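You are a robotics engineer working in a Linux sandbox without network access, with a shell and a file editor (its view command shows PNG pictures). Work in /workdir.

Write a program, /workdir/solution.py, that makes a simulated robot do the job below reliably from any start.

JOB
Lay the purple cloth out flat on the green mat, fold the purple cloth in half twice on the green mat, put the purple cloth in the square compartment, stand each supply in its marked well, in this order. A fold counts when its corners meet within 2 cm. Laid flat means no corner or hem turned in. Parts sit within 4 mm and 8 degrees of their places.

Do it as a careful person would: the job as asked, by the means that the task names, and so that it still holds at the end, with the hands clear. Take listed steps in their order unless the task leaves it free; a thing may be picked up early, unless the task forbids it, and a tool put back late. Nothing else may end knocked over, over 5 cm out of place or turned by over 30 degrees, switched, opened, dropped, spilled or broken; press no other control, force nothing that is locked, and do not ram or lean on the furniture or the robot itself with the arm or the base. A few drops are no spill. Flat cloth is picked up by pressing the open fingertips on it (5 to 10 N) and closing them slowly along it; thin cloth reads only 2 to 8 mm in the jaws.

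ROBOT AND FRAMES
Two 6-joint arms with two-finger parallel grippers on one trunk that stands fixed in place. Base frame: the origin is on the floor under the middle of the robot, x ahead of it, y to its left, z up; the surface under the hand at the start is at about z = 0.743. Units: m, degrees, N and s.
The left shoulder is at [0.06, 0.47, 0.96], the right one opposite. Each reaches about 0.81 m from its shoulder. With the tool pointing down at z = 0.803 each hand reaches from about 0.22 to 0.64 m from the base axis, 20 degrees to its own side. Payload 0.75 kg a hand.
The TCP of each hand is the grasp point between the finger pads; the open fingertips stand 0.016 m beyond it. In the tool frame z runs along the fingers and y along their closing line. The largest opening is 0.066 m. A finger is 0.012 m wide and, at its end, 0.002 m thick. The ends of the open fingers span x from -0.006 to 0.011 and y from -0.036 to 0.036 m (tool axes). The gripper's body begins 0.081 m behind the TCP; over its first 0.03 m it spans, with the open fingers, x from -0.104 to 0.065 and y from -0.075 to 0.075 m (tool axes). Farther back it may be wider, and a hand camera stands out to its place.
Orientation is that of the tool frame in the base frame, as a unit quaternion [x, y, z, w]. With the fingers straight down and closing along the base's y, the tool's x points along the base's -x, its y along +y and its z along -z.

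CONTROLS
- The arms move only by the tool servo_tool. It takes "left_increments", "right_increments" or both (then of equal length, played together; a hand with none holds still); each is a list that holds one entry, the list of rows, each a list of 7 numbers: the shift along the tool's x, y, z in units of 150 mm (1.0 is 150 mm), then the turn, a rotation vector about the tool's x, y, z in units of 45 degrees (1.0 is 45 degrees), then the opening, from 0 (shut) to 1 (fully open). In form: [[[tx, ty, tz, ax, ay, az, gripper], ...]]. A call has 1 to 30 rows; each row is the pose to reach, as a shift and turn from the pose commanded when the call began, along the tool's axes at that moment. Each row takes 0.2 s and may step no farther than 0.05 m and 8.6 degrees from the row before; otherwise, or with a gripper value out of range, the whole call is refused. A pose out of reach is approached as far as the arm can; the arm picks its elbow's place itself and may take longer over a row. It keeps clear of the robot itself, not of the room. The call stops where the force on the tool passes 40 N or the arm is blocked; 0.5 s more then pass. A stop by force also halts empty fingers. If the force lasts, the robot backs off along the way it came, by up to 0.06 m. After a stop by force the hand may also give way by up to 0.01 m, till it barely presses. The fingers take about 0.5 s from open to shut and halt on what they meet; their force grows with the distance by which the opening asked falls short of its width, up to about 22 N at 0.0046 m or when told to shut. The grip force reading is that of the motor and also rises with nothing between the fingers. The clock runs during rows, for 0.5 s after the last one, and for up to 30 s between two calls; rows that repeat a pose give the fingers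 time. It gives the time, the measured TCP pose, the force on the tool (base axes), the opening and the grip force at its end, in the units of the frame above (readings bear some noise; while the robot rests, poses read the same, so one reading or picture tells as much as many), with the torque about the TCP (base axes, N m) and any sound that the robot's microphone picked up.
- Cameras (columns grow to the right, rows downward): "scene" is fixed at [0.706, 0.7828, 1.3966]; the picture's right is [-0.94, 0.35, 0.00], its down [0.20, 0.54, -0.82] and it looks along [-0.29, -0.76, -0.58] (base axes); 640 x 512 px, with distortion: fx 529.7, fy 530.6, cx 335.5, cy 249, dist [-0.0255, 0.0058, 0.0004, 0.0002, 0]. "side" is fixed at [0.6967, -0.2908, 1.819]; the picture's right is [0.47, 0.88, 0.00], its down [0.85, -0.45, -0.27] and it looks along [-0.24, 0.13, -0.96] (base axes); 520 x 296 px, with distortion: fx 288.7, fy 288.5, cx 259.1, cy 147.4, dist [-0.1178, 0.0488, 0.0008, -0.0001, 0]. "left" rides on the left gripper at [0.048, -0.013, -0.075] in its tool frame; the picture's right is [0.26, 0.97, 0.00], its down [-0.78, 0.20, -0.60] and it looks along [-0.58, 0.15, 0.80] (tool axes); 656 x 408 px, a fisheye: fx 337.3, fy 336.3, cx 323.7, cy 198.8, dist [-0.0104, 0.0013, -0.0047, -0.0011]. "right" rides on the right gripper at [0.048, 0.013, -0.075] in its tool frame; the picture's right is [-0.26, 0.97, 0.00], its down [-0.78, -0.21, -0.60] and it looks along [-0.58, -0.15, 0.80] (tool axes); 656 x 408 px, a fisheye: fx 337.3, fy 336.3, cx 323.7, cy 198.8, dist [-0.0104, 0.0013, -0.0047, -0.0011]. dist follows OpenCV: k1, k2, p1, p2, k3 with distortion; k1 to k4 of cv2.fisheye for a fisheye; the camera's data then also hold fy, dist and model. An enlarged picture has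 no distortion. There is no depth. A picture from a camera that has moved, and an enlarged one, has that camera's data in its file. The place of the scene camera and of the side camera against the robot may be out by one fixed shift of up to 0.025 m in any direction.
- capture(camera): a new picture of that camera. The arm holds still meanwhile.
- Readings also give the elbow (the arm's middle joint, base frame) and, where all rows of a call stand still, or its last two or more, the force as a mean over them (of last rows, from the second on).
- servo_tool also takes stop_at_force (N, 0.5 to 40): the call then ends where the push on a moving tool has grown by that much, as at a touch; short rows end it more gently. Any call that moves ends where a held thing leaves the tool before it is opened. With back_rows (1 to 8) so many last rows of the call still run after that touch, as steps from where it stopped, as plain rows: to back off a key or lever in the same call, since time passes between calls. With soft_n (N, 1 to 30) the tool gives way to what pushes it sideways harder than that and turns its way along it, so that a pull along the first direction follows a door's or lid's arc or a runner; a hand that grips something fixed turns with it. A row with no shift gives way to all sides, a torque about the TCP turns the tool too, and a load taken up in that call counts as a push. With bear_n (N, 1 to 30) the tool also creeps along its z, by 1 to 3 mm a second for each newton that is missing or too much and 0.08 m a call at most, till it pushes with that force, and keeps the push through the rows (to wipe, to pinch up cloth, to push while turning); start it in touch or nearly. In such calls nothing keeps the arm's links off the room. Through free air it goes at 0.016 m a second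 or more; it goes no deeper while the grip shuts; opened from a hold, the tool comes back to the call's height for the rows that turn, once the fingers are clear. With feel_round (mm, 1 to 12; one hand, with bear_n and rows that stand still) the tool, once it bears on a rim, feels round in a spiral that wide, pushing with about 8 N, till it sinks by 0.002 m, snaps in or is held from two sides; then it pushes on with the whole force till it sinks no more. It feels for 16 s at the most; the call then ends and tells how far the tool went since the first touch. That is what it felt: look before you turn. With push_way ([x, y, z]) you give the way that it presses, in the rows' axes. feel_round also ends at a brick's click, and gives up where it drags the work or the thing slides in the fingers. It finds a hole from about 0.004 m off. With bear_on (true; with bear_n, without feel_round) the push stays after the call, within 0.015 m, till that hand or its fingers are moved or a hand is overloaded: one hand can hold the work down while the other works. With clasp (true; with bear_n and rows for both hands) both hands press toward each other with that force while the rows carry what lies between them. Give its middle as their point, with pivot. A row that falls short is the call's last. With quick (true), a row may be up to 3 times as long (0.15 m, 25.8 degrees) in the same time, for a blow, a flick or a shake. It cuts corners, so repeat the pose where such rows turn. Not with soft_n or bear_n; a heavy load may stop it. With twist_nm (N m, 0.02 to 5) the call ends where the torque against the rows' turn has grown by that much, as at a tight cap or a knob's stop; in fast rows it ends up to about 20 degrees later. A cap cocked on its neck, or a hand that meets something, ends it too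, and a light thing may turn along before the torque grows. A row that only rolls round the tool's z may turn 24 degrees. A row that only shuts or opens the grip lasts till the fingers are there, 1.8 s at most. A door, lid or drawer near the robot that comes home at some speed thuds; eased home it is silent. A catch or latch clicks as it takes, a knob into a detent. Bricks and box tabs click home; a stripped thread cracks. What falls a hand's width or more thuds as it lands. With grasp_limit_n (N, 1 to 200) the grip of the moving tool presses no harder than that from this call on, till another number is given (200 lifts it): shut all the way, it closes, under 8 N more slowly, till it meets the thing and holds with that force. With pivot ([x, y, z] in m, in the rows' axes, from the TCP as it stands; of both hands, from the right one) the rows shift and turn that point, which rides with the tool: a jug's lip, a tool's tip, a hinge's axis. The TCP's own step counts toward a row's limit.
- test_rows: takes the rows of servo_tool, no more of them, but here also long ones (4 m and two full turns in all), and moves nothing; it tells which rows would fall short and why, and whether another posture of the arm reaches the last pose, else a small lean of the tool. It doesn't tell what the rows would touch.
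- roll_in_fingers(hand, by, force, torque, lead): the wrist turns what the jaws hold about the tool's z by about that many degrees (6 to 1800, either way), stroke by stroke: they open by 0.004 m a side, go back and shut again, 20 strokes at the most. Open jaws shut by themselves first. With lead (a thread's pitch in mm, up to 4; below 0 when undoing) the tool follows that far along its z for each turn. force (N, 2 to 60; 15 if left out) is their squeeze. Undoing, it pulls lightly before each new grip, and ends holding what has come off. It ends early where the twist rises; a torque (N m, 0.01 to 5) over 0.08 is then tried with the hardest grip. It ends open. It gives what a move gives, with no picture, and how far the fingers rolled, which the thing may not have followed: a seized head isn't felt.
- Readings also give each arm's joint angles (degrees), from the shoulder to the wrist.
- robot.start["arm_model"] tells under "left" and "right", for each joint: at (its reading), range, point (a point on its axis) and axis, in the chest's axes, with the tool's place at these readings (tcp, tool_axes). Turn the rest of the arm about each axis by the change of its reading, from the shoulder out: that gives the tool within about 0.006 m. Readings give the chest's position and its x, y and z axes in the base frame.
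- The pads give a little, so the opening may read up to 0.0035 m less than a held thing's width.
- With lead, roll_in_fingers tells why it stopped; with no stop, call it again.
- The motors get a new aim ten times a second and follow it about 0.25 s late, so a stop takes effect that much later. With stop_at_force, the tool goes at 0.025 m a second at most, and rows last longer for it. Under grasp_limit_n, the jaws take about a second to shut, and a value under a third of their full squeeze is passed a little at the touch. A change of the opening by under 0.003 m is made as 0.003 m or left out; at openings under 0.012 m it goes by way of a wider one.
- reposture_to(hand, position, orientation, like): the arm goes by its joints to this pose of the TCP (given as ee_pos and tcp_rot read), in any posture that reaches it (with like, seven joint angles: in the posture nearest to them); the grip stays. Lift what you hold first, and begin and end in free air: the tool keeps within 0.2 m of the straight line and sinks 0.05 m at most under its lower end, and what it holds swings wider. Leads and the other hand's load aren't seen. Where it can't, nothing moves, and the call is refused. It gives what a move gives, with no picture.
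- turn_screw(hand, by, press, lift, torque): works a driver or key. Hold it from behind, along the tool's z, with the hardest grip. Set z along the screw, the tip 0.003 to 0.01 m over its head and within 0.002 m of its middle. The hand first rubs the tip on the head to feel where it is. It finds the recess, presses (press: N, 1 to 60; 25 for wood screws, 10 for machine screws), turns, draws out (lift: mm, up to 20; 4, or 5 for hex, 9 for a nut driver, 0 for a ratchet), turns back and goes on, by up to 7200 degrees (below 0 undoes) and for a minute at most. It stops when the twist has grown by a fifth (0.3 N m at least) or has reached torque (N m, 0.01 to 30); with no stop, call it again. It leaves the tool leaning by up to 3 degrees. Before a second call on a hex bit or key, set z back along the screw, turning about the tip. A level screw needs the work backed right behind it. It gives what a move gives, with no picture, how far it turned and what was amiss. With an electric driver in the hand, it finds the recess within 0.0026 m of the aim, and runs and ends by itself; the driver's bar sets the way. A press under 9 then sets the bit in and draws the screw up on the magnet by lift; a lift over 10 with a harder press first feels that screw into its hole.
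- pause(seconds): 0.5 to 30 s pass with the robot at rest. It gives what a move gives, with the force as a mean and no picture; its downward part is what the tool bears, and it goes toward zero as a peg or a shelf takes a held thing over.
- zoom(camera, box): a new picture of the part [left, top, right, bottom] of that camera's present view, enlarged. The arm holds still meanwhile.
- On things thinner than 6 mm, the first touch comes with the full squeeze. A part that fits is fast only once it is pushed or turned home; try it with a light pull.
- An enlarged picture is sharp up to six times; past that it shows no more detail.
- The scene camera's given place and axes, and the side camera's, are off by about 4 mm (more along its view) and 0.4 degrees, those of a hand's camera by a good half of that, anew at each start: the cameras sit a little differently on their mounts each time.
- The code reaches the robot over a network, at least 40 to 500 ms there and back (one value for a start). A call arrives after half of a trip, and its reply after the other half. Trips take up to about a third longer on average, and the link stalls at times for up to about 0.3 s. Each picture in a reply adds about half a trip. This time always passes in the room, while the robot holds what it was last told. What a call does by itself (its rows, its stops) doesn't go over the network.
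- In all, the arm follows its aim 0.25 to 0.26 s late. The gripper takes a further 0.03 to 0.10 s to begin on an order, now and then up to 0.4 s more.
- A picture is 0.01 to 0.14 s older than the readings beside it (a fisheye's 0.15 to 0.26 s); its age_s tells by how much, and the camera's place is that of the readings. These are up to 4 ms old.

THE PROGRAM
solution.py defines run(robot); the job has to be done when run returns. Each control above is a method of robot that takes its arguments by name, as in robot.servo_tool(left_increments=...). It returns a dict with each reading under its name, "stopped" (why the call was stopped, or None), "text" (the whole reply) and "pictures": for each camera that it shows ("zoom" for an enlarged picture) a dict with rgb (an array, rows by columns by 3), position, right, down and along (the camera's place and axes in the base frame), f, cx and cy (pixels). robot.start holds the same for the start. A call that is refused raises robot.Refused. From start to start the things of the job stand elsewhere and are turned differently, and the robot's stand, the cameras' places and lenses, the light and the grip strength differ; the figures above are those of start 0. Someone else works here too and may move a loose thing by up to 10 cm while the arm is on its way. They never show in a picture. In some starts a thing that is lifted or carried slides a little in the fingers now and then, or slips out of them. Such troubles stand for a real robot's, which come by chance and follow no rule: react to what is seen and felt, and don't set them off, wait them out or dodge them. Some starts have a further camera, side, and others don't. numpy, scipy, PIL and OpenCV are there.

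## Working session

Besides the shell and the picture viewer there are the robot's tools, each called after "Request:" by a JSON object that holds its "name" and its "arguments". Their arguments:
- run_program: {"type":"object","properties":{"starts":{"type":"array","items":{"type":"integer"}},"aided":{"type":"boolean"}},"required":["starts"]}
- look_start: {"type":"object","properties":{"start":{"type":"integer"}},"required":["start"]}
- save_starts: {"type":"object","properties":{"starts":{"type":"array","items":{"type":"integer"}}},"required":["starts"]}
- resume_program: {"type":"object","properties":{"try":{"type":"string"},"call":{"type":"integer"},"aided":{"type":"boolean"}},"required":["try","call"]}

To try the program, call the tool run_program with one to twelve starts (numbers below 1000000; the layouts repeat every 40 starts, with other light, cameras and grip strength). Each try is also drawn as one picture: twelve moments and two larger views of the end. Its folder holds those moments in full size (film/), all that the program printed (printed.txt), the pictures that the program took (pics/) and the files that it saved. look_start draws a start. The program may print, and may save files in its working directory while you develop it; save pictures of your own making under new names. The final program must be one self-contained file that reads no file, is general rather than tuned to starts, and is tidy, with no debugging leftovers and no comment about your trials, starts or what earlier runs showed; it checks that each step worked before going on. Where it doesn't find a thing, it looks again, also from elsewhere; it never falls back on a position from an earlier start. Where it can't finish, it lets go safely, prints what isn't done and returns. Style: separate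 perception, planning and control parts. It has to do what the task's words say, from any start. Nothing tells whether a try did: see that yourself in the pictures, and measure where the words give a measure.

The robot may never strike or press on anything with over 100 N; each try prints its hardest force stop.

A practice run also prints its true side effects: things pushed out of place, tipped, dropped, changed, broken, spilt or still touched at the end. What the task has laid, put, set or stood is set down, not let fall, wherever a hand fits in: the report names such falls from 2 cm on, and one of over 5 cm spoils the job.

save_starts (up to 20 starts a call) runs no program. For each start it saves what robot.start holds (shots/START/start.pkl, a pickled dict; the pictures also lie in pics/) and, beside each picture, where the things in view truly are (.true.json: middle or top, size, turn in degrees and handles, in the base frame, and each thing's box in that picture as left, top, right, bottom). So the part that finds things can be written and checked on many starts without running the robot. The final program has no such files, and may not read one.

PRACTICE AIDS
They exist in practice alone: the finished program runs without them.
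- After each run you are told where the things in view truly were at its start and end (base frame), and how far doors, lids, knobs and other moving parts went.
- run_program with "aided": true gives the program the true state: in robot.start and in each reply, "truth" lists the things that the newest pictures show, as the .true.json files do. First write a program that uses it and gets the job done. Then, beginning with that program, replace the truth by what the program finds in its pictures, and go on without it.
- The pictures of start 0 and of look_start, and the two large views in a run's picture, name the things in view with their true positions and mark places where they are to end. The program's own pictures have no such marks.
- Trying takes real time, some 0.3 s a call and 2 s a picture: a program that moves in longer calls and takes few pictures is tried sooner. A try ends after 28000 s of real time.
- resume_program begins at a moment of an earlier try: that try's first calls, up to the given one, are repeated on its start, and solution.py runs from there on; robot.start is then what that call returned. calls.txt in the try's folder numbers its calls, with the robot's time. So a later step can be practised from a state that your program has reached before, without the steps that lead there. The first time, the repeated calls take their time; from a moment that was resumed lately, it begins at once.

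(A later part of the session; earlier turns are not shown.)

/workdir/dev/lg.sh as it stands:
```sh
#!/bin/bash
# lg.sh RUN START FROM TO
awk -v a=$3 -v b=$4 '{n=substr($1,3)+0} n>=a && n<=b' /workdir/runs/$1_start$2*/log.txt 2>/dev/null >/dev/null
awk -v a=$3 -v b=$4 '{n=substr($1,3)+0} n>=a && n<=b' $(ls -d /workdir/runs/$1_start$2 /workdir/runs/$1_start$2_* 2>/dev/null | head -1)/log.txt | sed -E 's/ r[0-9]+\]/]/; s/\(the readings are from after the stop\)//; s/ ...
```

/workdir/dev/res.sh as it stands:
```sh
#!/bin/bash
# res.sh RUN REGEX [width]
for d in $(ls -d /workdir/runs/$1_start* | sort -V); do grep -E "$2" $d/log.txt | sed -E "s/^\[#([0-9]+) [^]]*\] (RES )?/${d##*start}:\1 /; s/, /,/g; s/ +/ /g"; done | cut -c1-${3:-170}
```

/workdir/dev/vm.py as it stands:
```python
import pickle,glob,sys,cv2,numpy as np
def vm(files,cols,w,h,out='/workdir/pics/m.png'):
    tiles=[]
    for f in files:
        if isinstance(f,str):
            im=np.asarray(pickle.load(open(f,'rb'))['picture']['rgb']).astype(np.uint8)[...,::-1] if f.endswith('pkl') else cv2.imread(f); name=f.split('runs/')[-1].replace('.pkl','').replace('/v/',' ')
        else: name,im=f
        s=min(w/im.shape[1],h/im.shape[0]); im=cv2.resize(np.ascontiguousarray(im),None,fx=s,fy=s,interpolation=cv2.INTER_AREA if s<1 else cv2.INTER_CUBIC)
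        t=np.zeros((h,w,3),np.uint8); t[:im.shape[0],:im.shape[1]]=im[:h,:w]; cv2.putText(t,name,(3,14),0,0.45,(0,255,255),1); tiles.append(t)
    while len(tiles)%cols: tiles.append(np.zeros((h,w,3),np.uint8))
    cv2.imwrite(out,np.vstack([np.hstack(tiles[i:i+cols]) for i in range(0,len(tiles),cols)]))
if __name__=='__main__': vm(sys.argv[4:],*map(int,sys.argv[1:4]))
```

```bash
cd /workdir/dev; cat src/75_cloth_moves.py; cat src/50_cloth_plan.py
```

```text
# ======================================================================================
# Control: handling the cloth
# ======================================================================================

EMPTY_GAP = 0.0007
PRESS_FORCE = 8.0
GATHERED_GAP = 0.008
TAUT_FORCE = 3.5
FINGER_STEP = {1: 0.00045, 2: 0.0014}


def survey(rig, centre, half=MAT_HALF + 0.04, hands=HANDS, z=MAT_Z + 0.002):
    """The cloth's silhouette round a place; without the overhead camera the hands' cameras help out."""
    views = [rig.look_at(camera, at_height(box_corners(centre, half), MAT_Z)) for camera in rig.fixed]
    if "side" not in rig.fixed:
        aside = 0.16 + 0.10 * (len(hands) - 1)
        rig.go({h: [rig.arms[h].reaching(centre + [-0.03, aside * SIDE[h], 0.36], -90 * SIDE[h])] for h in hands},
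               opening=FULL_OPENING, rest=True)
        views += [rig.look(h) for h in hands]
    return Silhouette(views, centre, z=z)


def holding(rig, hands):
    return all(rig.gap(h) > EMPTY_GAP for h in hands)


def travel(rig, holds, **options):
    """Pass through a list of holds in free air."""
    holds = [reachable(rig.arms, hold) for hold in holds]
    return rig.go({h: [hold[h] for hold in holds] for h in holds[0]}, **options)


def touch(rig, hold, force):
    """Come to rest just above the poses, then press the fingertips on the table."""
    hover = reachable(rig.arms, moved(hold, UP * 0.012))
    rig.settle(hover, 0.0015, 2)
    if not rig.follow({h: [shifted(t, UP * 0.004), shifted(t, rig.give(h, -UP * force / 2))] for h, t in hold.items()}):
        return False
    for _ in range(2):
        excess = {h: rig.force(h) - UP * force for h in hold}
        shifts = {h: rig.give(h, 0.6 * np.clip(f, -7, 7)) for h, f in excess.items() if length(f / [4, 4, 2]) > 1}
        if shifts and not rig.push(shifts):
            return False
    say("  force", err(rig, hold), [rig.force(h).round(1) for h in hold], "level", [round(float(rig.tips(h)[2, 1]) * 57.3, 1) for h in hold])  #D
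    return True


def nip_roll(nip, opening):
    """The turn that keeps the sweeping fingertip on the table while the other one stands on the cloth."""
    return np.cross(nip.way, UP) * FINGER_STEP[nip.layers] / max(opening, 0.01)


def take(rig, nips, shape, force=PRESS_FORCE):
    """Check the cloth's edge from close by, nip it and lift it a little; gives the hold, or None."""
    opening = max(nip.bite for nip in nips.values()) + 0.008
    hold = {h: pose(nip.tips[:3, 3] + nip.way * (nip.bite - opening / 2), turn(nip_roll(nip, opening)) @ nip.tips[:3, :3])
            for h, nip in nips.items()}
    if not travel(rig, [moved(hold, UP * 0.09), moved(hold, UP * 0.035)], opening=opening, rest=True):
        return None
    for h, nip in nips.items():
        view = rig.look(h)
        if not shape.agrees_with(view, nip.tips[:3, 3]):
            say("RES DISAGREE", h)  #D
            if 0:  #D
                return None
        offset = edge_offset(view, nip.tips[:3, 3] + UP * 0.002 * nip.layers, nip.way)
        say("  edge", h, offset and mm(offset))  #D
        hold[h] = shifted(hold[h], nip.way * np.clip(offset or 0.0, -0.015, 0.015))
    if not touch(rig, hold, force):
        return None
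    widths = np.linspace(opening, GATHERED_GAP, 7)[1:]
    rig.work_fingers({h: [np.append(nip.way * (opening - w) / 2, nip_roll(nip, w) - nip_roll(nip, opening))
                          for w in widths] for h, nip in nips.items()}, widths)
    rig.work_fingers({h: [np.append(nip.way * 0.003 + rig.give(h, UP * force * ease), np.zeros(3))
                          for ease in (0.3, 0.5, 0.7, 1.0)] for h, nip in nips.items()}, [GATHERED_GAP, 0.0, 0.0, 0.0])
    hold = {h: pose(hold[h][:3, 3] + nip.way * opening / 2, nip.tips[:3, :3]) for h, nip in nips.items()}
    travel(rig, [moved(hold, UP * 0.04)], opening=0.0, pace=0.014)
    say("RES nipped", [(h[0], round(rig.gap(h) * 1000, 1), mm(n.bite), round(length(yaw_and_lean(n.tips[:3, :3])[1])), mm((true_corners()[length(true_corners() - rig.place(h)).argsort()[:n.layers]] - rig.place(h)) @ np.array([np.cross(n.way, UP), n.way, UP]).T)) for h, n in nips.items()])  #D
    return hold


def let_go(rig, hold, outward, opening=0.026):
    """Open the jaws while moving on just above the table, so that the flaps in them are laid outward."""
    holds = [reachable(rig.arms, {h: shifted(t, outward[h] * d) for h, t in hold.items()})
             for d in (0.004, 0.008, 0.013, 0.022, 0.036)]
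    rig.follow({h: [step[h] for step in holds] for h in hold}, np.array([0.3, 0.6, 1.0]) * opening)


def put_back(rig, hold, nips):
    """Give up a hold where it was taken."""
    back = {h: shifted(t, UP * 0.006 - nips[h].way * 0.006) for h, t in hold.items()}
    travel(rig, [back], pace=0.02)
    let_go(rig, back, {h: -nips[h].way for h in hold})


def pick_up(rig, nips, shape):
    """A hold with cloth in every hand; or else None, with the hands parked."""
    hold = take(rig, nips, shape)
    if hold and holding(rig, hold):
        return hold
    if hold:
        put_back(rig, hold, nips)
    park(rig)
    return None


def tension(rig):
    line = unit(rig.base_reading("left")[:3, 3] - rig.base_reading("right")[:3, 3])
    return line @ np.subtract(rig.state["right_force"], rig.state["left_force"]) / 2


def stretch(rig, hold, widest=0.41):
    """Draw the hands apart until the cloth between them is just taut; gives the width gained."""
    extra = 0.0
    while tension(rig) < TAUT_FORCE and length(line_of(hold)) + extra < widest and holding(rig, hold):
        extra += 0.016
        travel(rig, [widened(hold, extra)])
    say("RES  taut", round(length(line_of(hold)) + extra, 3), round(tension(rig), 1), [rig.gap(h) for h in hold])  #D
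    return extra - np.clip(0.002 * (tension(rig) - 1.5), 0.0, 0.02)


def trail(rig, hand, mat):
    """Let the cloth hang from one hand, then draw it along the mat so that its lowest corner trails."""
    arm, side = rig.arms[hand], SIDE[hand]
    near, far = max(mat[0] - 0.17, 0.27), min(mat[0] + 0.19, 0.63)
    places = [at_height(rig.place(hand), max(rig.place(hand)[2] - MAT_Z, 0.10)), at_height(mat, 0.46),
              [near, mat[1] - 0.19 * side, 0.48], [near + 0.05, mat[1] + 0.02 * side, 0.32],
              [far - 0.02, mat[1] + 0.18 * side, 0.035], [far, mat[1] + 0.19 * side, 0.008]]
    poses = [arm.reaching(np.add(place, UP * MAT_Z), -50 * side) for place in places]
    rig.go({hand: poses})
    let_go(rig, {hand: poses[-1]}, {hand: heading(35 * side)})
    park(rig)


def spread(rig, hold, yaws, mat):
    """Let the cloth hang taut between the hands and draw it down on the mat toward the robot."""
    drop, way = CLOTH_SIDE - FLAP, heading(180.0)
    last = work_centre(mat) + [FLAP - CLOTH_SIDE / 2, 0.0, 0.006]
    run = min(drop + 0.11, FARTHEST_HANG - last[0])
    start, first = middle_of(hold) + UP * 0.08, last - way * run + UP * (drop + 0.04)
    extra = max(0.23 - length(line_of(hold)), 0.0)
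    rise = [widened(squared_up(rig.arms, hold, yaws, start + share * (first - start) + UP * lift, share), share * extra)
            for share, lift in ((0.5, 0.12), (1.0, 0.0))]
    travel(rig, [moved(hold, UP * 0.08)] + rise)
    end = moved(widened(rise[-1], stretch(rig, rise[-1])), last - first)
    travel(rig, draping(end, way, drop, run))
    say("laid", err(rig, end), round(tension(rig), 1), [rig.gap(h) for h in hold])  #D
    let_go(rig, end, {h: way for h in HANDS})
    park(rig)


def iron(rig, shape, mat):
    """Press on two corners with shut fingers and drag the open cloth into place, which also smooths it."""
    corners, centre, inset = shape.quadrangle(), work_centre(mat), 0.02
    away = -1.0 if shape.centre[0] > centre[0] - 0.002 else 1.0
    starts = {}
    for h, (own, opposite, other) in zip(HANDS, ((0, 3, 1), (1, 2, 0)) if away < 0 else ((3, 0, 2), (2, 1, 3))):
        inward = unit(corners[opposite] - corners[own])
        edge = shape.entry(corners[own] + inset * unit(corners[other] - corners[own]), inward)
        starts[h] = at_height(edge + 0.012 * inward, MAT_Z)
    x = np.mean([start[0] for start in starts.values()])
    x += away * max(away * (centre[0] - x) + CLOTH_SIDE / 2 - 0.01, 0.018)
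    width = max(length(starts["left"] - starts["right"]) + 0.002, CLOTH_SIDE - 2 * inset + 0.008)
    shifts = {h: np.array([x, centre[1] + SIDE[h] * width / 2, MAT_Z]) - starts[h] for h in HANDS}
    hold = {}
    for h, arm in rig.arms.items():
        for back in np.arange(0.0, 0.2, 0.005):
            place = starts[h] + shifts[h] + [-away * back, 0.0, 0.0]
            tips = arm.reaching(place, None if away > 0 else -10 * SIDE[h])
            hold[h] = shifted(tips, -shifts[h])
            if length(tips[:3, 3] - place) < 0.001 and arm.room_from_platform(tips) > PLATFORM_ROOM:
                break
    hold = reachable(rig.arms, hold)
    if travel(rig, [moved(hold, UP * 0.08), moved(hold, UP * 0.012)], opening=0.0, rest=True) and touch(rig, hold, 5.0):
        rig.push_along({h: np.outer(np.linspace(0, 1, 7)[1:], shifts[h]) for h in HANDS})
    park(rig)


def fetch_heap(rig, mat, bite):
    """Bring the cloth from beside the mat onto it."""
    centre = mat + [0.08, 0.35, 0.0]
    shape = survey(rig, centre, 0.24, ["left"], MAT_Z)
    angles = shape.angles(0.02)
    for index in sorted(shape.tips(), key=lambda k: angles[k] / 2000 + 0.3 * shape.outline[k, 1]
                        - length(shape.outline[k] - shape.centre)):
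        nips = single_nip(rig.arms, shape, index, bite, ["left"], TABLE_Z)
        if nips:
            break
    draw(shape, closed(nips), "heap")  #D
    if not pick_up(rig, nips, shape):
        return False
    rig.go({"left": [rig.arms["left"].reaching(at_height(shape.centre + [0.02, -0.05], MAT_Z + 0.44))]})
    trail(rig, "left", mat)
    return True


def is_open(shape):
    """Whether all four corners show, so that smoothing is all that is left to do."""
    return shape.area > 0.88 * CLOTH_SIDE ** 2 and shape.sides().min() > 0.295 and shape.faults()[0].max() < 0.011


def is_flat(shape, mat, slack=0.0):
    corners, (blunt, wavy) = shape.quadrangle(), shape.faults()
    return (shape.sides().min() > 0.325 - slack and blunt.max() < 0.008 + slack and wavy.max() < 0.006 + slack
            and (np.abs(corners - mat[:2]) < MAT_HALF + 0.002 + slack).all())


def unfolding_moves(shape, last_move, last_area, inset):
    """Two-handed holds worth trying on this silhouette, the most promising first."""
    share, hems = shape.area / CLOTH_SIDE ** 2, likely_hems(shape)
    if share > 0.65:
        def merit(odds, first, last):
            chord = shape.outline[last] - shape.outline[first]
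            was_held = last_move == "hem" and chord[1] < -0.8 * length(chord)
            return (0.3 * max(odds, 0.0) + 3 - 12 * max(0.98 - length(chord) / CLOTH_SIDE, 0) - was_held
                    - 0.5 * abs(unit(chord)[0]))
        hems = sorted(((merit(*hem), *hem[1:]) for hem in hems if hem[0] > -1.5), reverse=True)
    stuck = last_move == "hem" and shape.area < min(last_area * 1.1, 0.65 * CLOTH_SIDE ** 2)
    moves = [("hem", [(first, inset), (last, -inset)]) for odds, first, last in hems if odds > -0.3 and not stuck]
    near, far = farthest_pair(shape)
    if last_move != "skew" and length(shape.outline[near] - shape.outline[far]) > 1.06 * CLOTH_SIDE:
        moves += [("skew", [(far, -sense * inset), (near, sense * 0.07)]) for sense in (1, -1)]
    if last_move == "skew":
        moves += [("hem", [(first, inset), (last, -inset)]) for odds, first, last in hems[:1] if odds > -1.0]
    return moves


def lay_flat(rig, mat):
    last_move, last_area, misses, ironed = "trail", 0.0, 0, 0
    for count in range(16):
        shape = survey(rig, mat)
        report("RES %d after %s: area %.2f" % (count, last_move, shape.area / CLOTH_SIDE ** 2))  #D
        if shape.area > 0.8 * CLOTH_SIDE ** 2: say("RES   faults", mm(shape.faults()), mm(shape.sides()))  #D
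        if is_flat(shape, mat, 0.001 * ironed):
            draw(shape, {}, "flat")  #D
            return shape
        if is_open(shape) and ironed < 2:
            draw(shape, {}, "iron")  #D
            iron(rig, shape, mat)
            ironed += 1
            continue
        bite = NIP_BITE + 0.002 + 0.008 * (misses % 4)
        plans = ((move, double_nip(rig.arms, shape, spots, bite))
                 for move, spots in unfolding_moves(shape, last_move, last_area, bite - 0.002))
        move, (nips, yaws) = next(((move, plan) for move, plan in plans if plan), ("trail", (None, None)))
        nips = nips or next(filter(None, (single_nip(rig.arms, shape, k, bite) for k in farthest_pair(shape))))
        draw(shape, closed(nips), move)  #D
        hold = pick_up(rig, nips, shape)
        if not hold:
            misses += 1
            continue
        last_move, last_area, misses, ironed = move, shape.area, 0, 0
        if yaws:
            spread(rig, hold, yaws, mat)
        else:
            trail(rig, *hold, mat)


def fold_over(rig, hold, way, hem, insets, layers):
    """Drag the far end of the held cloth to `hem`, then carry the held end over along `way` and lay it there.

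    `insets` tells how far from its corner each hand holds, for the hands that go by the corners.
    """
    sense = np.sign(np.cross(UP, way) @ line_of(hold))
    swing = wrap(bearing(way) + 90 * sense - bearing(line_of(hold)))
    end = placed(hold, hem - way * FLAP, swing)
    stages = [moved(hold, UP * 0.07)] + [moved(end, UP * up - way * back) for back, up in ((0.19, 0.18), (0.14, 0.135))]
    for back, up, reach in ((0.065, 0.07, 0.06), (0.028, 0.038, 0.028)):
        travel(rig, stages + [moved(end, UP * up - way * back)], pace=0.025, rest=True)
        if not holding(rig, hold):
            return False
        stages, views, line = [], {h: rig.look(h) for h in HANDS}, unit(line_of(end))
        z = MAT_Z + 0.002 * layers
        ahead = {h: edge_offset(views[h], at_height(end[h][:3, 3] + way * FLAP, z), -way, reach) for h in HANDS}
        seen = [a for a in ahead.values() if a is not None] or [0.0]
        goal = {h: shifted(end[h], -way * (seen[0] if ahead[h] is None else ahead[h])) for h in HANDS}
        corners = {h: corner_ahead(views[h], at_height(rig.place(h), z), way, SIDE[h] * line) for h in insets}
        aside = [(c - end[h][:3, 3]) @ line - SIDE[h] * insets[h] for h, c in corners.items() if c is not None]
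        say("RES look", {h[0]: a and mm(a) for h, a in ahead.items()}, mm(aside), "corner err", [c is not None and mm(min(c - true_corners(), key=lambda v: length(v * [1, 1, 3]))) for c in corners.values()])  #D
        swing = wrap(bearing(line_of(goal)) - bearing(line))
        end = placed(end, middle_of(goal) + line * np.clip(np.mean(aside or 0.0), -reach, reach), swing)
        way = heading(bearing(way) + swing)
    end = moved(end, UP * (0.002 + 0.004 * layers))
    travel(rig, [moved(end, UP * 0.012 - way * 0.006), end], pace=0.02, rest=True)
    report("RES laid %s" % err(rig, end))  #D
    held = holding(rig, hold)
    let_go(rig, end, {h: way for h in HANDS})
    park(rig)
    return held


def first_fold(rig, shape, mat):
    """Fold the near hem over to the far one."""
    left, right = shape.quadrangle()[:2]
    inward = across(unit(right - left))
    nips = best_pair(rig.arms, [end_options(rig.arms["left"], left, right, inward),
                                end_options(rig.arms["right"], right, left, inward)])
    hold = nips and pick_up(rig, nips, shape)
    hem = np.array([max(0.475, mat[0] - 0.005), mat[1] + 0.008, MAT_Z])
    return bool(hold) and fold_over(rig, hold, heading(-14.0), hem, {h: CORNER_INSET for h in HANDS}, 1)
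# ======================================================================================
# Planning: holds on the cloth and the ways to lay it
# ======================================================================================
# A hold is a dict from hand to fingertip pose.
#
# In a nip one fingertip presses on the cloth `bite` inside its edge, and the other sweeps up to it along
# `way`: the hem then stands up flat between the jaws. `tips` is the level pose with the tips on the edge.
Nip = collections.namedtuple("Nip", "tips way bite layers")

NIP_BITE = 0.019
FLAP = 0.012
CORNER_INSET = 0.017
HAND_ROOM = 0.02
PLATFORM_ROOM = 0.006
MOST_ROLL = 150.0
FARTHEST_HANG = 0.72


def work_centre(mat):
    """The place on the mat for the open cloth that both arms reach best."""
    return np.array([np.clip(0.46, mat[0] - 0.022, mat[0] + 0.026), mat[1] + 0.02, MAT_Z])


def middle_of(hold):
    return np.mean([tips[:3, 3] for tips in hold.values()], 0)


def line_of(hold):
    """From the right hand's fingertips to the left hand's."""
    return at_height(hold["left"][:3, 3] - hold["right"][:3, 3], 0.0)


def moved(hold, shift):
    return {h: shifted(tips, shift) for h, tips in hold.items()}


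def placed(hold, middle, swing):
    """The hold moved to a new middle and turned by so many degrees."""
    move = nudge(np.append(middle - middle_of(hold), UP * math.radians(swing)), middle_of(hold))
    return {h: move @ tips for h, tips in hold.items()}


def widened(hold, extra):
    return {h: shifted(tips, SIDE[h] * unit(line_of(hold)) * extra / 2) for h, tips in hold.items()}


def reachable(arms, hold):
    """The poses in free air, each swung outward if the reach demands it."""
    swung = {h: arms[h].within_reach(tips, most=70.0) for h, tips in hold.items()}
    return {h: arms[h].reaching(tips[:3, 3], yaw_and_lean(tips[:3, :3])[0]) if swung[h] is None else swung[h]
            for h, tips in hold.items()}


def level_pose(arm, point, yaw, least_tilt=0.0):
    """A pose with both fingertips at the point's height that the arm reaches, clear of its platform; or None."""
    outward = arm.azimuth(point)
    tips = arm.within_reach(pose(point, tool_axes(yaw, least_tilt)), outward + wrap(yaw - outward, 180.0),
                            43.0 - least_tilt)
    return tips if tips is not None and arm.room_from_platform(tips) > PLATFORM_ROOM else None


def nip_options(arm, point, inward, bite=NIP_BITE, layers=1, least_tilt=0.0):
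    """(cost, nip) for a point on the cloth's edge, the most upright and square to the edge first."""
    options = []
    for quarter, skew in itertools.product((90, -90), (0, 10, -10, 20, -20, 32, -32, 46, -46, 65, -65)):
        way, outward = heading(bearing(inward) + skew), arm.azimuth(point)
        depth = bite / math.cos(math.radians(min(abs(skew), 40)))
        roll = abs(wrap(bearing(way) + quarter - outward))
        if roll < MOST_ROLL:
            farthest = point + way * (depth if way @ heading(outward) > 0 else 0.3 * depth)
            tips = level_pose(arm, farthest, bearing(way) + quarter, least_tilt)
            if tips is not None:
                tilt = length(yaw_and_lean(tips[:3, :3])[1])
                options.append(((skew / 28) ** 2 + (tilt / 30) ** 2 + roll / 600,
                                Nip(pose(point, tips[:3, :3]), way, depth, layers)))
    return sorted(options, key=lambda option: option[0])


def closed(nips):
    """The hold in which the nips end."""
    return {h: shifted(nip.tips, nip.way * nip.bite) for h, nip in nips.items()}


def best_pair(arms, options, room=HAND_ROOM):
    """The cheapest nips for both hands that keep them clear of each other; or None."""
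    for pair in sorted(itertools.product(*options), key=lambda pair: pair[0][0] + pair[1][0]):
        nips = {h: nip for h, (_, nip) in zip(HANDS, pair)}
        if min(room_between(arms, hold) for hold in (closed(nips), {h: n.tips for h, n in nips.items()})) > room:
            return nips
    return None


def edge_options(arm, shape, index, distance, bite, z=MAT_Z):
    """Nip options at that distance along the outline from one of its points."""
    inward = across(unit(shape.along(index, distance + 0.014) - shape.along(index, distance - 0.014)))
    return nip_options(arm, at_height(shape.along(index, distance), z), inward, bite)


def single_nip(arms, shape, index, bite, hands=HANDS, z=MAT_Z):
    """The better hand's nip beside a tip of the outline; or None."""
    options = [(cost - 2 * SIDE[h] * shape.outline[index, 1], {h: nip}) for h in hands for sense in (1, -1)
               for cost, nip in edge_options(arms[h], shape, index, sense * bite, bite, z)[:1]]
    return min(options, key=lambda option: option[0])[1] if options else None


def double_nip(arms, shape, spots, bite):
    """Nips at two spots (a tip's index and a distance from it), and each hand's yaw for the taut edge; or None."""
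    spots = sorted(spots, key=lambda spot: -shape.along(*spot)[1])
    runs = {h: bearing(shape.along(k, d + 0.02 * np.sign(d)) - shape.along(k, d - 0.014 * np.sign(d)))
            for h, (k, d) in zip(HANDS, spots)}
    nips = best_pair(arms, [edge_options(arms[h], shape, *spot, bite) for h, spot in zip(HANDS, spots)])
    if nips is None:
        return None
    return nips, {h: -90 * SIDE[h] * np.sign(-nip.tips[:3, 0] @ heading(runs[h])) for h, nip in nips.items()}


def likely_hems(shape):
    """(log odds, first, last) that the outline runs along one hem between two of its tips, the likeliest first."""
    angles, found = shape.angles(0.016), []
    for pair in itertools.combinations(shape.tips(), 2):
        spots = shape.outline[list(pair)]
        chord, normal = length(spots[1] - spots[0]) / CLOTH_SIDE, across(unit(spots[1] - spots[0]))
        bulge, ends = min((np.abs((shape.stretch(*ends) - spots[0]) @ normal).max(), ends)
                          for ends in (pair, pair[::-1]))
        blunt = np.maximum(angles[list(pair)] - 95, 0).sum()
        found.append((24 * abs((shape.centre - spots[0]) @ normal) - 5 * bulge - 0.038 * blunt - 0.7
                      - 4 * max(0.93 - chord, 0) - 28 * max(chord - 1.02, 0.5 - chord, 0), *ends))
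    return sorted(found, reverse=True)


def farthest_pair(shape):
    """Indices of the outline's two points farthest apart, the one nearer to the robot first."""
    apart = length(shape.outline[:, None] - shape.outline)
    return sorted(np.unravel_index(apart.argmax(), apart.shape), key=lambda k: shape.outline[k, 0])


def squared_up(arms, hold, yaws, middle, share):
    """The hold moved to a new middle, and turned by that share toward lying along y with the given yaws."""
    poses = placed(hold, middle, share * wrap(90 - bearing(line_of(hold))))
    for h, tips in hold.items():
        outward = arms[h].azimuth(tips[:3, 3])
        yaw = outward + wrap(yaw_and_lean(tips[:3, :3])[0] - outward)
        poses[h] = pose(poses[h][:3, 3], tool_axes(yaw + share * (yaws[h] - yaw)))
    return poses


def draping(end, way, drop, run):
    """Holds that draw cloth, hanging `drop` long, over the table along `way` and down to the end poses."""
    knee = 0.82 * drop
    return [moved(end, UP * height - way * back)
            for back, height in ((run, drop + 0.025), (run - 0.02, drop), (min(knee + 0.02, run - 0.05), knee),
                                 (0.04, 0.035), (0.0, 0.0))]


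def end_options(arm, corner, other, inward, inset=CORNER_INSET, **kind):
    """Nip options on the edge between two corners, beside the first."""
    return nip_options(arm, at_height(corner + inset * unit(other - corner), MAT_Z), inward, **kind)
```

```bash
cd /workdir/dev; ./res.sh 022 "RES|DISAGREE|faults" 170 | grep -E "^(5|6|8):" | cut -c1-170
```

```text
5:32 nipped [('l',1.9,22,0,[[16,0,-4]])]
5:39 0 after trail: area 0.48 open 0.47 corners(mm,mat) [[-153,-75,1],[-21,65,4],[220,205,7],[73,139,1]]
5:50 1 after trail: area 0.48 open 0.47 corners(mm,mat) [[-153,-75,1],[-21,65,4],[219,205,8],[71,141,1]]
5:61 2 after trail: area 0.48 open 0.47 corners(mm,mat) [[-153,-75,1],[-21,65,4],[218,206,8],[70,142,1]]
5:72 3 after trail: area 0.48 open 0.47 corners(mm,mat) [[-153,-75,1],[-21,65,4],[217,206,8],[70,142,1]]
5:83 4 after trail: area 0.48 open 0.48 corners(mm,mat) [[-153,-75,1],[-21,65,4],[215,207,9],[68,144,1]]
5:93 5 after trail: area 0.49 open 0.48 corners(mm,mat) [[-153,-75,1],[-21,66,4],[215,207,9],[67,145,1]]
5:104 nipped [('l',2.2,31,16,[[11,-13,-2]]),('r',2.6,29,0,[[-59,-31,-9]])]
5:109 taut 0.414 4.6 [0.0026,0.0026]
5:114 6 after skew: area 0.52 open 0.51 corners(mm,mat) [[-141,-233,1],[39,-10,2],[-159,235,11],[81,17,3]]
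5:125 nipped [('l',2.9,27,0,[[12,-11,-6]]),('r',1.6,21,14,[[-8,1,-1]])]
5:128 taut 0.287 4.1 [0.0026,0.0013]
5:135 7 after hem: area 0.91 open 0.87 corners(mm,mat) [[171,-133,1],[125,187,1],[-147,169,28],[-157,-106,12]]
5:135 faults [[7,17,9,16],[4,3,5,6]] [293,345,344,282]
5:147 nipped [('l',2.2,21,0,[[7,0,0]]),('r',0.0,21,0,[[-19,-21,-42]])]
5:154 8 after hem: area 0.92 open 0.88 corners(mm,mat) [[173,-131,1],[133,193,1],[-146,167,28],[-152,-109,11]]
5:154 faults [[3,16,8,19],[6,2,4,6]] [296,339,344,294]
5:163 nipped [('l',2.6,29,0,[[15,0,3]]),('r',2.2,29,0,[[-28,-5,0]])]
5:165 taut 0.291 3.9 [0.0026,0.0022]
5:170 9 after hem: area 1.02 open 0.97 corners(mm,mat) [[-145,-149,13],[-156,169,13],[153,206,17],[178,-106,1]]
5:170 faults [[17,3,9,7],[5,2,3,3]] [336,329,334,331]
5:181 nipped [('l',1.9,21,0,[[20,7,14]]),('r',1.9,21,6,[[-13,-3,-1]])]
5:183 taut 0.301 3.6 [0.0019,0.0016]
5:190 10 after hem: area 1.04 open 1.0 corners(mm,mat) [[175,-153,1],[168,175,1],[-159,186,4],[-149,-139,7]]
5:190 faults [[3,11,3,10],[2,2,3,2]] [337,335,337,335]
5:202 nipped [('l',2.2,21,5,[[10,1,-1]]),('r',1.3,21,0,[[-12,1,12]])]
5:205 taut 0.323 4.8 [0.0022,0.0013]
5:212 11 after hem: area 1.03 open 0.98 corners(mm,mat) [[-149,-140,5],[-136,177,12],[176,206,5],[182,-122,1]]
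5:212 faults [[11,6,7,5],[4,2,2,2]] [333,333,340,330]
5:223 nipped [('l',1.9,21,2,[[19,4,12]]),('r',1.6,21,4,[[-3,0,8]])]
5:226 taut 0.325 7.7 [0.0019,0.0016]
5:231 12 after hem: area 1.04 open 0.99 corners(mm,mat) [[192,-149,6],[189,180,1],[-141,190,4],[-140,-138,6]]
5:231 faults [[3,6,4,6],[2,1,4,2]] [337,335,334,335]
5:242 nipped [('r',2.2,19,0,[[14,0,9]])]
5:248 curled open 0.97 corners(mm,mat) [[192,-146,13],[189,176,1],[-138,187,4],[-132,-142,6]]
5:282 fold1 [[6,-329,2],[3,-322,12]] [337,331,328,336] [[-141,189],[-132,-148],[198,-146],[195,182]]
5:282 no nips
6:32 nipped [('l',1.9,22,0,[[16,0,11]])]
6:39 0 after trail: area 0.46 open 0.45 corners(mm,mat) [[-188,92,1],[1,47,1],[228,209,0],[15,76,2]]
6:50 nipped [('l',2.1,25,37,[[15,0,3]]),('r',2.9,21,0,[[-39,-36,-25]])]
6:53 taut 0.392 6.2 [0.0021,0.0029]
6:58 1 after skew: area 0.53 open 0.52 corners(mm,mat) [[-196,-221,1],[-25,-89,2],[-133,210,3],[10,-45,2]]
6:67 2 after skew: area 0.54 open 0.53 corners(mm,mat) [[-208,-223,-1],[-25,-89,2],[-133,210,3],[10,-45,2]]
6:77 nipped [('r',2.5,29,0,[[-28,11,21]])]
6:83 3 after trail: area 0.39 open 0.39 corners(mm,mat) [[207,-225,17],[-42,-131,1],[-99,35,8],[21,-71,4]]
6:93 nipped [('l',2.1,21,7,[[-69,-1,-19]]),('r',1.9,21,6,[[16,0,12]])]
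6:98 taut 0.411 5.9 [0.0019,0.0019]
6:103 4 after skew: area 0.60 open 0.58 corners(mm,mat) [[-126,-189,4],[110,0,6],[-67,260,15],[38,81,11]]
6:114 nipped [('l',1.9,27,37,[[-1,-1,6]]),('r',9.7,21,0,[[-20,-7,-2]])]
6:116 taut 0.313 4.2 [0.0017,0.0092]
6:121 5 after hem: area 0.94 open 0.9 corners(mm,mat) [[-145,-147,17],[-138,178,1],[194,145,1],[126,-174,9]]
6:121 faults [[2,2,8,10],[4,2,4,3]] [306,297,336,340]
6:131 6 after hem: area 1.01 open 0.97 corners(mm,mat) [[-143,-157,3],[-144,175,1],[188,185,1],[183,-142,9]]
6:131 faults [[1,0,8,4],[3,3,3,3]] [330,329,331,334]
6:140 nipped [('l',2.3,19,0,[[-12,-2,-1]]),('r',1.9,19,0,[[17,-3,-3]])]
6:143 look {'l': -18,'r': -21} [10,17] corner err [[0,-1,1],[5,2,-7]]
6:146 look {'l': -3,'r': -1} [-2,-1] corner err [[0,0,1],[-1,-1,-7]]
6:147 laid {'l': [1.4,-1.6,-1.6],'r': [-0.8,1.3,-1.1]} open 0.51 corners(mm,mat) [[15,-139,2],[96,172,3],[121,170,3],[23,-143,9]]
6:151 fold1 [[-9,-2,14],[6,0,3]] [339,165,333,168] [[-38,217],[-132,-108],[27,-150],[123,169]]
6:162 nipped [('l',1.9,23,0,[[-13,1,10],[-32,0,-26]]),('r',2.9,18,0,[[-49,-15,-22],[-59,-9,9]])]
6:163 trial left 0 step 0.0006 F 15.0 bite 23 gap 0.0019 behind 0.8
6:164 trial right 0 step 0.0006 F 15.0 bite 18 gap 0.0029 behind 0.68
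6:180 nipped [('l',2.3,23,0,[[-42,-23,-15],[-83,-10,-32]]),('r',2.5,18,0,[[67,-18,-28],[81,-6,-24]])]
6:181 trial left 1 step 0.0018 F 7.0 bite 23 gap 0.0023 behind 1.0
6:182 trial right 1 step 0.0018 F 7.0 bite 18 gap 0.0025 behind 1.0
6:198 nipped [('l',0.0,18,11,[[59,-16,-23],[45,-33,-35]])]
6:199 trial left 2 step 0.0006 F 15.0 bite 18 gap 0.0 behind 1.0
6:215 nipped [('r',2.3,23,4,[[-87,-33,-6],[-87,-35,-39]])]
6:216 trial right 3 step 0.0012 F 7.0 bite 23 gap 0.0023 behind 1.0
6:222 after trials [[-16,16,12],[-14,-9,3]]
6:233 nipped [('l',2.3,25,31,[[128,29,-29],[133,49,-16]]),('r',1.9,21,0,[[32,-12,-9],[17,-26,-22]])]
6:235 second 0.001 12.0 z -17 behind [0.0,1.0]
6:250 nipped [('l',2.5,22,39,[[132,20,-19],[141,46,25]]),('r',1.7,21,0,[[27,0,11],[9,-21,-33]])]
6:252 second 0.0016 9.0 z -25 behind [0.0,1.0]
6:268 nipped [('l',3.2,25,39,[[109,53,9],[122,64,18]]),('r',2.3,21,0,[[8,-1,3],[25,1,12]])]
6:270 second 0.0004 12.0 z 3 behind [0.0,1.0]
6:273 look {'l': -43,'r': -32} [-2] corner err [[-9,18,2]]
6:276 look {'l': -11,'r': 0} [-3] corner err [[-7,15,2]]
6:277 laid {'l': [-5.1,-20.0,22.8],'r': [-2.7,-7.3,8.1]} open 0.24 corners(mm,mat) [[99,20,33],[99,35,13],[110,22,3],[84,23,23]]
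6:283 fold2 42 [[7,-10,3],[1,5,4],[12,15,6],[-21,-11,24]] [167,170,178,168]
6:294 nipped [('r',3.2,30,0,[[68,97,-18],[92,121,-39]])]
6:300 box 53 [8,-9,8] [[81,81,13],[79,79,11],[88,80,4],[71,30,26]]
8:33 nipped [('l',2.1,22,1,[[-24,3,11]])]
8:41 0 after trail: area 0.42 open 0.4 corners(mm,mat) [[-213,-22,0],[24,11,1],[144,210,18],[-31,-1,3]]
8:52 nipped [('l',2.3,27,35,[[-1,-2,20]]),('r',1.8,22,25,[[-18,-19,-15]])]
8:54 taut 0.246 6.6 [0.0023,0.0018]
8:59 1 after hem: area 1.02 open 0.97 corners(mm,mat) [[140,-122,1],[-192,-151,1],[-231,174,3],[98,210,1]]
8:59 faults [[1,2,3,3],[4,2,3,3]] [330,332,335,332]
8:69 2 after hem: area 1.04 open 0.98 corners(mm,mat) [[140,-146,1],[-195,-140,3],[-195,190,9],[138,187,1]]
8:69 faults [[4,1,2,3],[2,2,3,3]] [334,334,334,337]
8:80 nipped [('l',1.8,19,0,[[-13,0,12]]),('r',1.8,19,0,[[9,0,11]])]
8:83 look {'l': -17,'r': -28} [-5,-5] corner err [[-1,1,1],[-2,2,1]]
8:86 look {'l': 0,'r': -4} [-1,-3] corner err [[0,1,1],[-2,1,1]]
8:87 laid {'l': [-0.9,-0.1,-1.1],'r': [-0.1,1.2,-0.8]} open 0.51 corners(mm,mat) [[-7,-172,1],[-24,-158,17],[35,160,16],[51,158,1]]
8:91 fold1 [[0,-2,3],[-9,5,5]] [339,170,338,168] [[-115,192],[-174,-142],[-6,-173],[50,161]]
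8:103 nipped [('l',1.8,18,8,[[-18,0,5],[-18,-16,-49]]),('r',1.3,23,0,[[-37,-19,-15],[-56,-22,-40]])]
8:104 trial left 0 step 0.0012 F 7.0 bite 18 gap 0.0018 behind 1.0
8:105 trial right 0 step 0.0012 F 7.0 bite 23 gap 0.0013 behind 0.86
8:123 nipped [('l',0.0,23,0,[[-72,-18,-40],[-76,-19,-37]]),('r',2.1,23,0,[[68,-25,-18],[77,-16,-20]])]
8:124 trial left 1 step 0.0 F 7.0 bite 23 gap 0.0 behind 1.0
8:125 trial right 1 step 0.0 F 7.0 bite 23 gap 0.0021 behind 1.0
8:142 nipped [('l',1.8,19,28,[[39,2,28],[44,-45,-30]])]
8:143 trial left 2 step 0.0012 F 15.0 bite 19 gap 0.0018 behind 1.0
8:158 nipped [('r',2.3,18,5,[[-78,-40,-24],[-111,-35,-26]])]
8:159 trial right 3 step 0.0006 F 15.0 bite 18 gap 0.0023 behind 0.91
8:164 after trials [[4,-2,4],[15,26,2]]
8:164 no nips
```

```bash
cd /workdir/dev; ./lg.sh 022 5 40 52 220; echo; ./lg.sh 022 4 96 105 220; echo; ./lg.sh 022 15 58 69 220; cat seq2.py; ls ../runs/022_start0 | head -50 | tr '\n' ' '
```

```text
[#41 68s]   edge left 4
[#42 68s]   edge right 1
[#45 72s]  ["right hand out of reach, approached as far as the arm can: row 2 (row 2: the arm would meet the robot's body; short by 0.009 m and 0.0 degrees)"]
[#50 80s] RES 1 after trail: area 0.48 open 0.47  [[-153, -75, 1], [-21, 65, 4], [219, 205, 8], [71, 141, 1]]
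[#52 86s]   edge left 4

[#97 168s]   edge left 2
[#100 172s]  ["left hand out of reach, approached as far as the arm can: row 2 (row 2: the arm would meet the robot's body; short by 0.01 m and 1.0 degrees)"]
[#104 177s] RES 4 after hem: area 0.23 open 0.23  [[-153, -108, 1], [-206, -60, 33], [-267, 176, -29], [-164, -32, 25]]

[#59 88s]   edge left 0
[#60 88s]   edge right 17
[#63 92s]  ["left hand out of reach, approached as far as the arm can: row 2 (row 2: the arm would meet the robot's body; short by 0.011 m and 1.0 degrees)"]
[#68 97s] RES 2 after skew: area 0.71 open 0.68  [[-43, -207, 1], [-77, -88, 2], [-252, 173, -12], [61, 114, 1]]
import sys,glob,cv2,re; sys.path.insert(0,'/workdir/dev')
from vm import vm
run,cols,size=sys.argv[1],int(sys.argv[2]),int(sys.argv[3]); pat=sys.argv[4]; out=[]
ds=sorted(glob.glob(f'/workdir/runs/{run}_start*'),key=lambda d:int(re.findall(r'start(\d+)',d)[0]))
for d in ds:
    n=re.findall(r'start(\d+)',d)[0]
    if sys.argv[5:] and n not in sys.argv[5:]: continue
    out+=[(n+' '+f.split('/d_')[-1][:-4],cv2.imread(f)) for f in sorted(glob.glob(d+'/d_*.png')) if re.search(pat,f.split('/')[-1])]
vm(out,cols,size,int(size*min(1,max(i.shape[0]/i.shape[1] for _,i in out))))
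calls.txt ck_cal.pkl d_022_heap.png d_035_heap.png d_051_skew.png d_077_hem.png d_096_hem.png d_115_iron.png d_125_hem.png d_143_iron.png d_153_hem.png d_172_hem.png d_191_hem.png d_209_hem.png d_225_hem.png d_244_hem.png d_263_hem.png d_282_hem.png d_300_hem.png d_320_iron.png film film.png log.pkl log.txt pics printed.txt solution.py v 
```

```bash
cd /workdir/dev; python3 seq2.py 022 6 300 "hem|skew|trail|iron|flat" 0 9; cat src/40_arm.py
```

```text
# ======================================================================================
# Planning: the arms' kinematics and reach
# ======================================================================================

FULL_OPENING = 0.066
LOWEST_ELBOW = math.radians(12.5)

# Spheres that cover the gripper: the centre from the fingertips in tool axes, and the radius.
HAND_SPHERES = np.array([[0.0, 0.0, -0.035, 0.028], [0.0, 0.035, -0.075, 0.025], [0.0, -0.035, -0.075, 0.025],
                         [0.0, 0.05, -0.125, 0.035], [0.0, -0.05, -0.125, 0.035], [-0.08, 0.0, -0.125, 0.035],
                         [0.04, 0.0, -0.11, 0.03], [0.0, 0.0, -0.165, 0.045], [0.0, 0.0, -0.215, 0.04]])


class Arm:
    """One arm's geometry, and a learnt model of how its true pose differs from its readings."""

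    def __init__(self, model, chest):
        points = carry(chest, np.array(model["point"]))
        self.shoulder = points[1]
        self.upper = length(points[3] - points[1])
        self.fore = length(points[5] - points[3])
        self.hand = length(carry(chest, np.array(model["tcp"])) - points[5])
        self.reach = self.upper + self.fore - 0.014
        self.tip = pose(TIP)
        self.information = np.eye(18)
        self.error = np.zeros(18)

    def jacobian(self, tool):
        """The tool's twist per radian of each joint, in the elbow-up posture."""
        wrist = tool[:3, 3] - self.hand * tool[:3, 2]
        out = wrist - self.shoulder
        span = min(length(out), self.upper + self.fore - 0.004)
        hinge = unit(np.cross(UP, out))
        rise = math.acos((span ** 2 + self.upper ** 2 - self.fore ** 2) / (2 * span * self.upper))
        elbow = self.shoulder + turn(-hinge * rise) @ unit(out) * self.upper
        forearm = unit(wrist - elbow)
        axes = np.array([UP, hinge, hinge, forearm, unit(np.cross(forearm, tool[:3, 2])), tool[:3, 2]])
        pivots = np.array([self.shoulder, self.shoulder, elbow, wrist, wrist, wrist])
        return np.vstack([np.cross(axes, tool[:3, 3] - pivots).T, axes.T])

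    def error_basis(self, tool):
        """Twists from one standard deviation of each joint offset, tool offset and base offset."""
        zero, one, axes = np.zeros((3, 3)), np.eye(3), tool[:3, :3]
        lever = np.cross(one, tool[:3, 3] - self.shoulder).T
        return np.hstack([self.jacobian(tool) * [0.01, 0.01, 0.015, 0.04, 0.03, 0.04],
                          np.vstack([axes, zero]) * 0.005, np.vstack([zero, axes]) * 0.01,
                          np.vstack([one, zero]) * 0.02, np.vstack([lever, one]) * 0.015])

    def correction(self, reading):
        return nudge(self.error_basis(reading) @ self.error, reading[:3, 3])

    def certainty(self, reading):
        basis = self.error_basis(reading)
        spread = basis @ np.linalg.solve(self.information, basis.T)
        return np.linalg.inv(spread + np.linalg.inv(twist_prior(0.001, 0.2)))

    def learn(self, reading, twist, information):
        """Take in a sighting that found the corrected pose still off by `twist`."""
        basis = self.error_basis(reading)
        total = twist_between(reading, nudge(twist, reading[:3, 3]) @ self.correction(reading) @ reading)
        noise = np.linalg.inv(information + twist_prior(0.1, 20)) + np.linalg.inv(twist_prior(0.00025, 0.06))
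        weighted = basis.T @ np.linalg.inv(noise)
        self.information += weighted @ basis
        self.error += np.linalg.solve(self.information, weighted @ (total - basis @ self.error))

    def tips_at(self, reading):
        return self.correction(reading) @ reading @ self.tip

    def reading_for(self, tips):
        tool = tips @ np.linalg.inv(self.tip)
        reading = tool
        for _ in range(3):
            reading = np.linalg.inv(self.correction(reading)) @ tool
        return reading

    def azimuth(self, point):
        return bearing(np.asarray(point)[:2] - self.shoulder[:2])

    def wrist(self, tips):
        """Where the joint readings have the wrist at this fingertip pose."""
        return carry(self.reading_for(tips), [0.0, 0.0, -self.hand])

    def slack(self, wrists):
        """How much farther out the wrist could be, given the arm's length and the shoulder's range."""
        out = wrists - self.shoulder
        r, z = length(out[..., :2]), out[..., 2]
        from_elbow = np.hypot(r - self.upper * math.cos(LOWEST_ELBOW), z - self.upper * math.sin(LOWEST_ELBOW))
        low = z < r * math.tan(LOWEST_ELBOW)
        return np.minimum(self.reach - np.hypot(r, z), np.where(low, self.fore - from_elbow, 1.0))

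    def within_reach(self, tips, toward=None, most=80.0):
        """The pose with its tips swung toward a bearing just as far as the reach demands; or None."""
        point, wrist = tips[:3, 3], self.wrist(tips)
        if self.slack(wrist) >= -0.002:
            return tips
        hinge = np.cross(heading(self.azimuth(point) if toward is None else toward), UP)
        swings = turn(np.radians(np.arange(0.0, most + 0.1, 0.5))[:, None] * hinge)
        backs = swings @ tips[:3, 2] * -(self.hand + TIP[2])
        best = 0
        for _ in range(2):
            best = np.minimum(self.slack(wrist + backs - backs[best]), 0.0).argmax()
            swung = pose(point, swings[best] @ tips[:3, :3])
            wrist = self.wrist(swung)
        return swung if self.slack(wrist) >= -0.002 else None

    def reaching(self, point, yaw=None, least_tilt=0.0):
        """A fingertip pose in free air, at the point or else as near to it as the arm gets."""
        outward = self.azimuth(point)
        axes = tool_axes(outward if yaw is None else yaw, least_tilt, outward)
        most = np.interp(point[2] - MAT_Z, [0.0, 0.12], [42.0, 68.0]) - least_tilt
        for short in np.arange(0.0, 0.5, 0.005):
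            found = self.within_reach(pose(point - short * heading(outward), axes), most=max(most, 0.0))
            if found is not None:
                return found
        raise Setback("a place is out of reach")

    def sweep(self, start, end, count):
        """Poses on the straight way between two, within reach and with the wrist rolling within its range."""
        ends = []
        for t in (start, end):
            yaw, lean = yaw_and_lean(t[:3, :3])
            outward = self.azimuth(t[:3, 3])
            ends.append(np.array([*t[:3, 3], outward + wrap(yaw - outward), *lean[:2]]))
        way = [pose(v[:3], tool_axes(v[3], length(v[4:]), bearing(v[4:]))) for v in np.linspace(*ends, count + 1)[1:]]
        swung = [self.within_reach(t, most=30.0) for t in way[:-1]]
        return [t if s is None else s for t, s in zip(way, swung)] + [end]

    def spheres(self, tips):
        """Spheres that cover the gripper and the forearm."""
        wrist = carry(tips, HAND_SPHERES[-1, :3])
        back = unit(0.3 * UP - heading(self.azimuth(wrist)))
        centres = np.vstack([carry(tips, HAND_SPHERES[:, :3]), wrist + np.outer([0.06, 0.12, 0.18, 0.24], back)])
        return centres, np.append(HAND_SPHERES[:, 3], [0.04] * 4)

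    def room_from_platform(self, tips):
        """The gripper's distance from the platform that carries the arms."""
        beyond = carry(self.reading_for(tips) @ self.tip, HAND_SPHERES[:, :3]) - self.shoulder - [0.11, 0.0, -0.125]
        return (length(np.maximum(beyond[:, ::2], 0.0)) - HAND_SPHERES[:, 3]).min()


def room_between(arms, poses):
    (a, a_radii), (b, b_radii) = (arms[h].spheres(poses[h]) for h in HANDS)
    return (length(a[:, None] - b) - a_radii[:, None] - b_radii).min()
```

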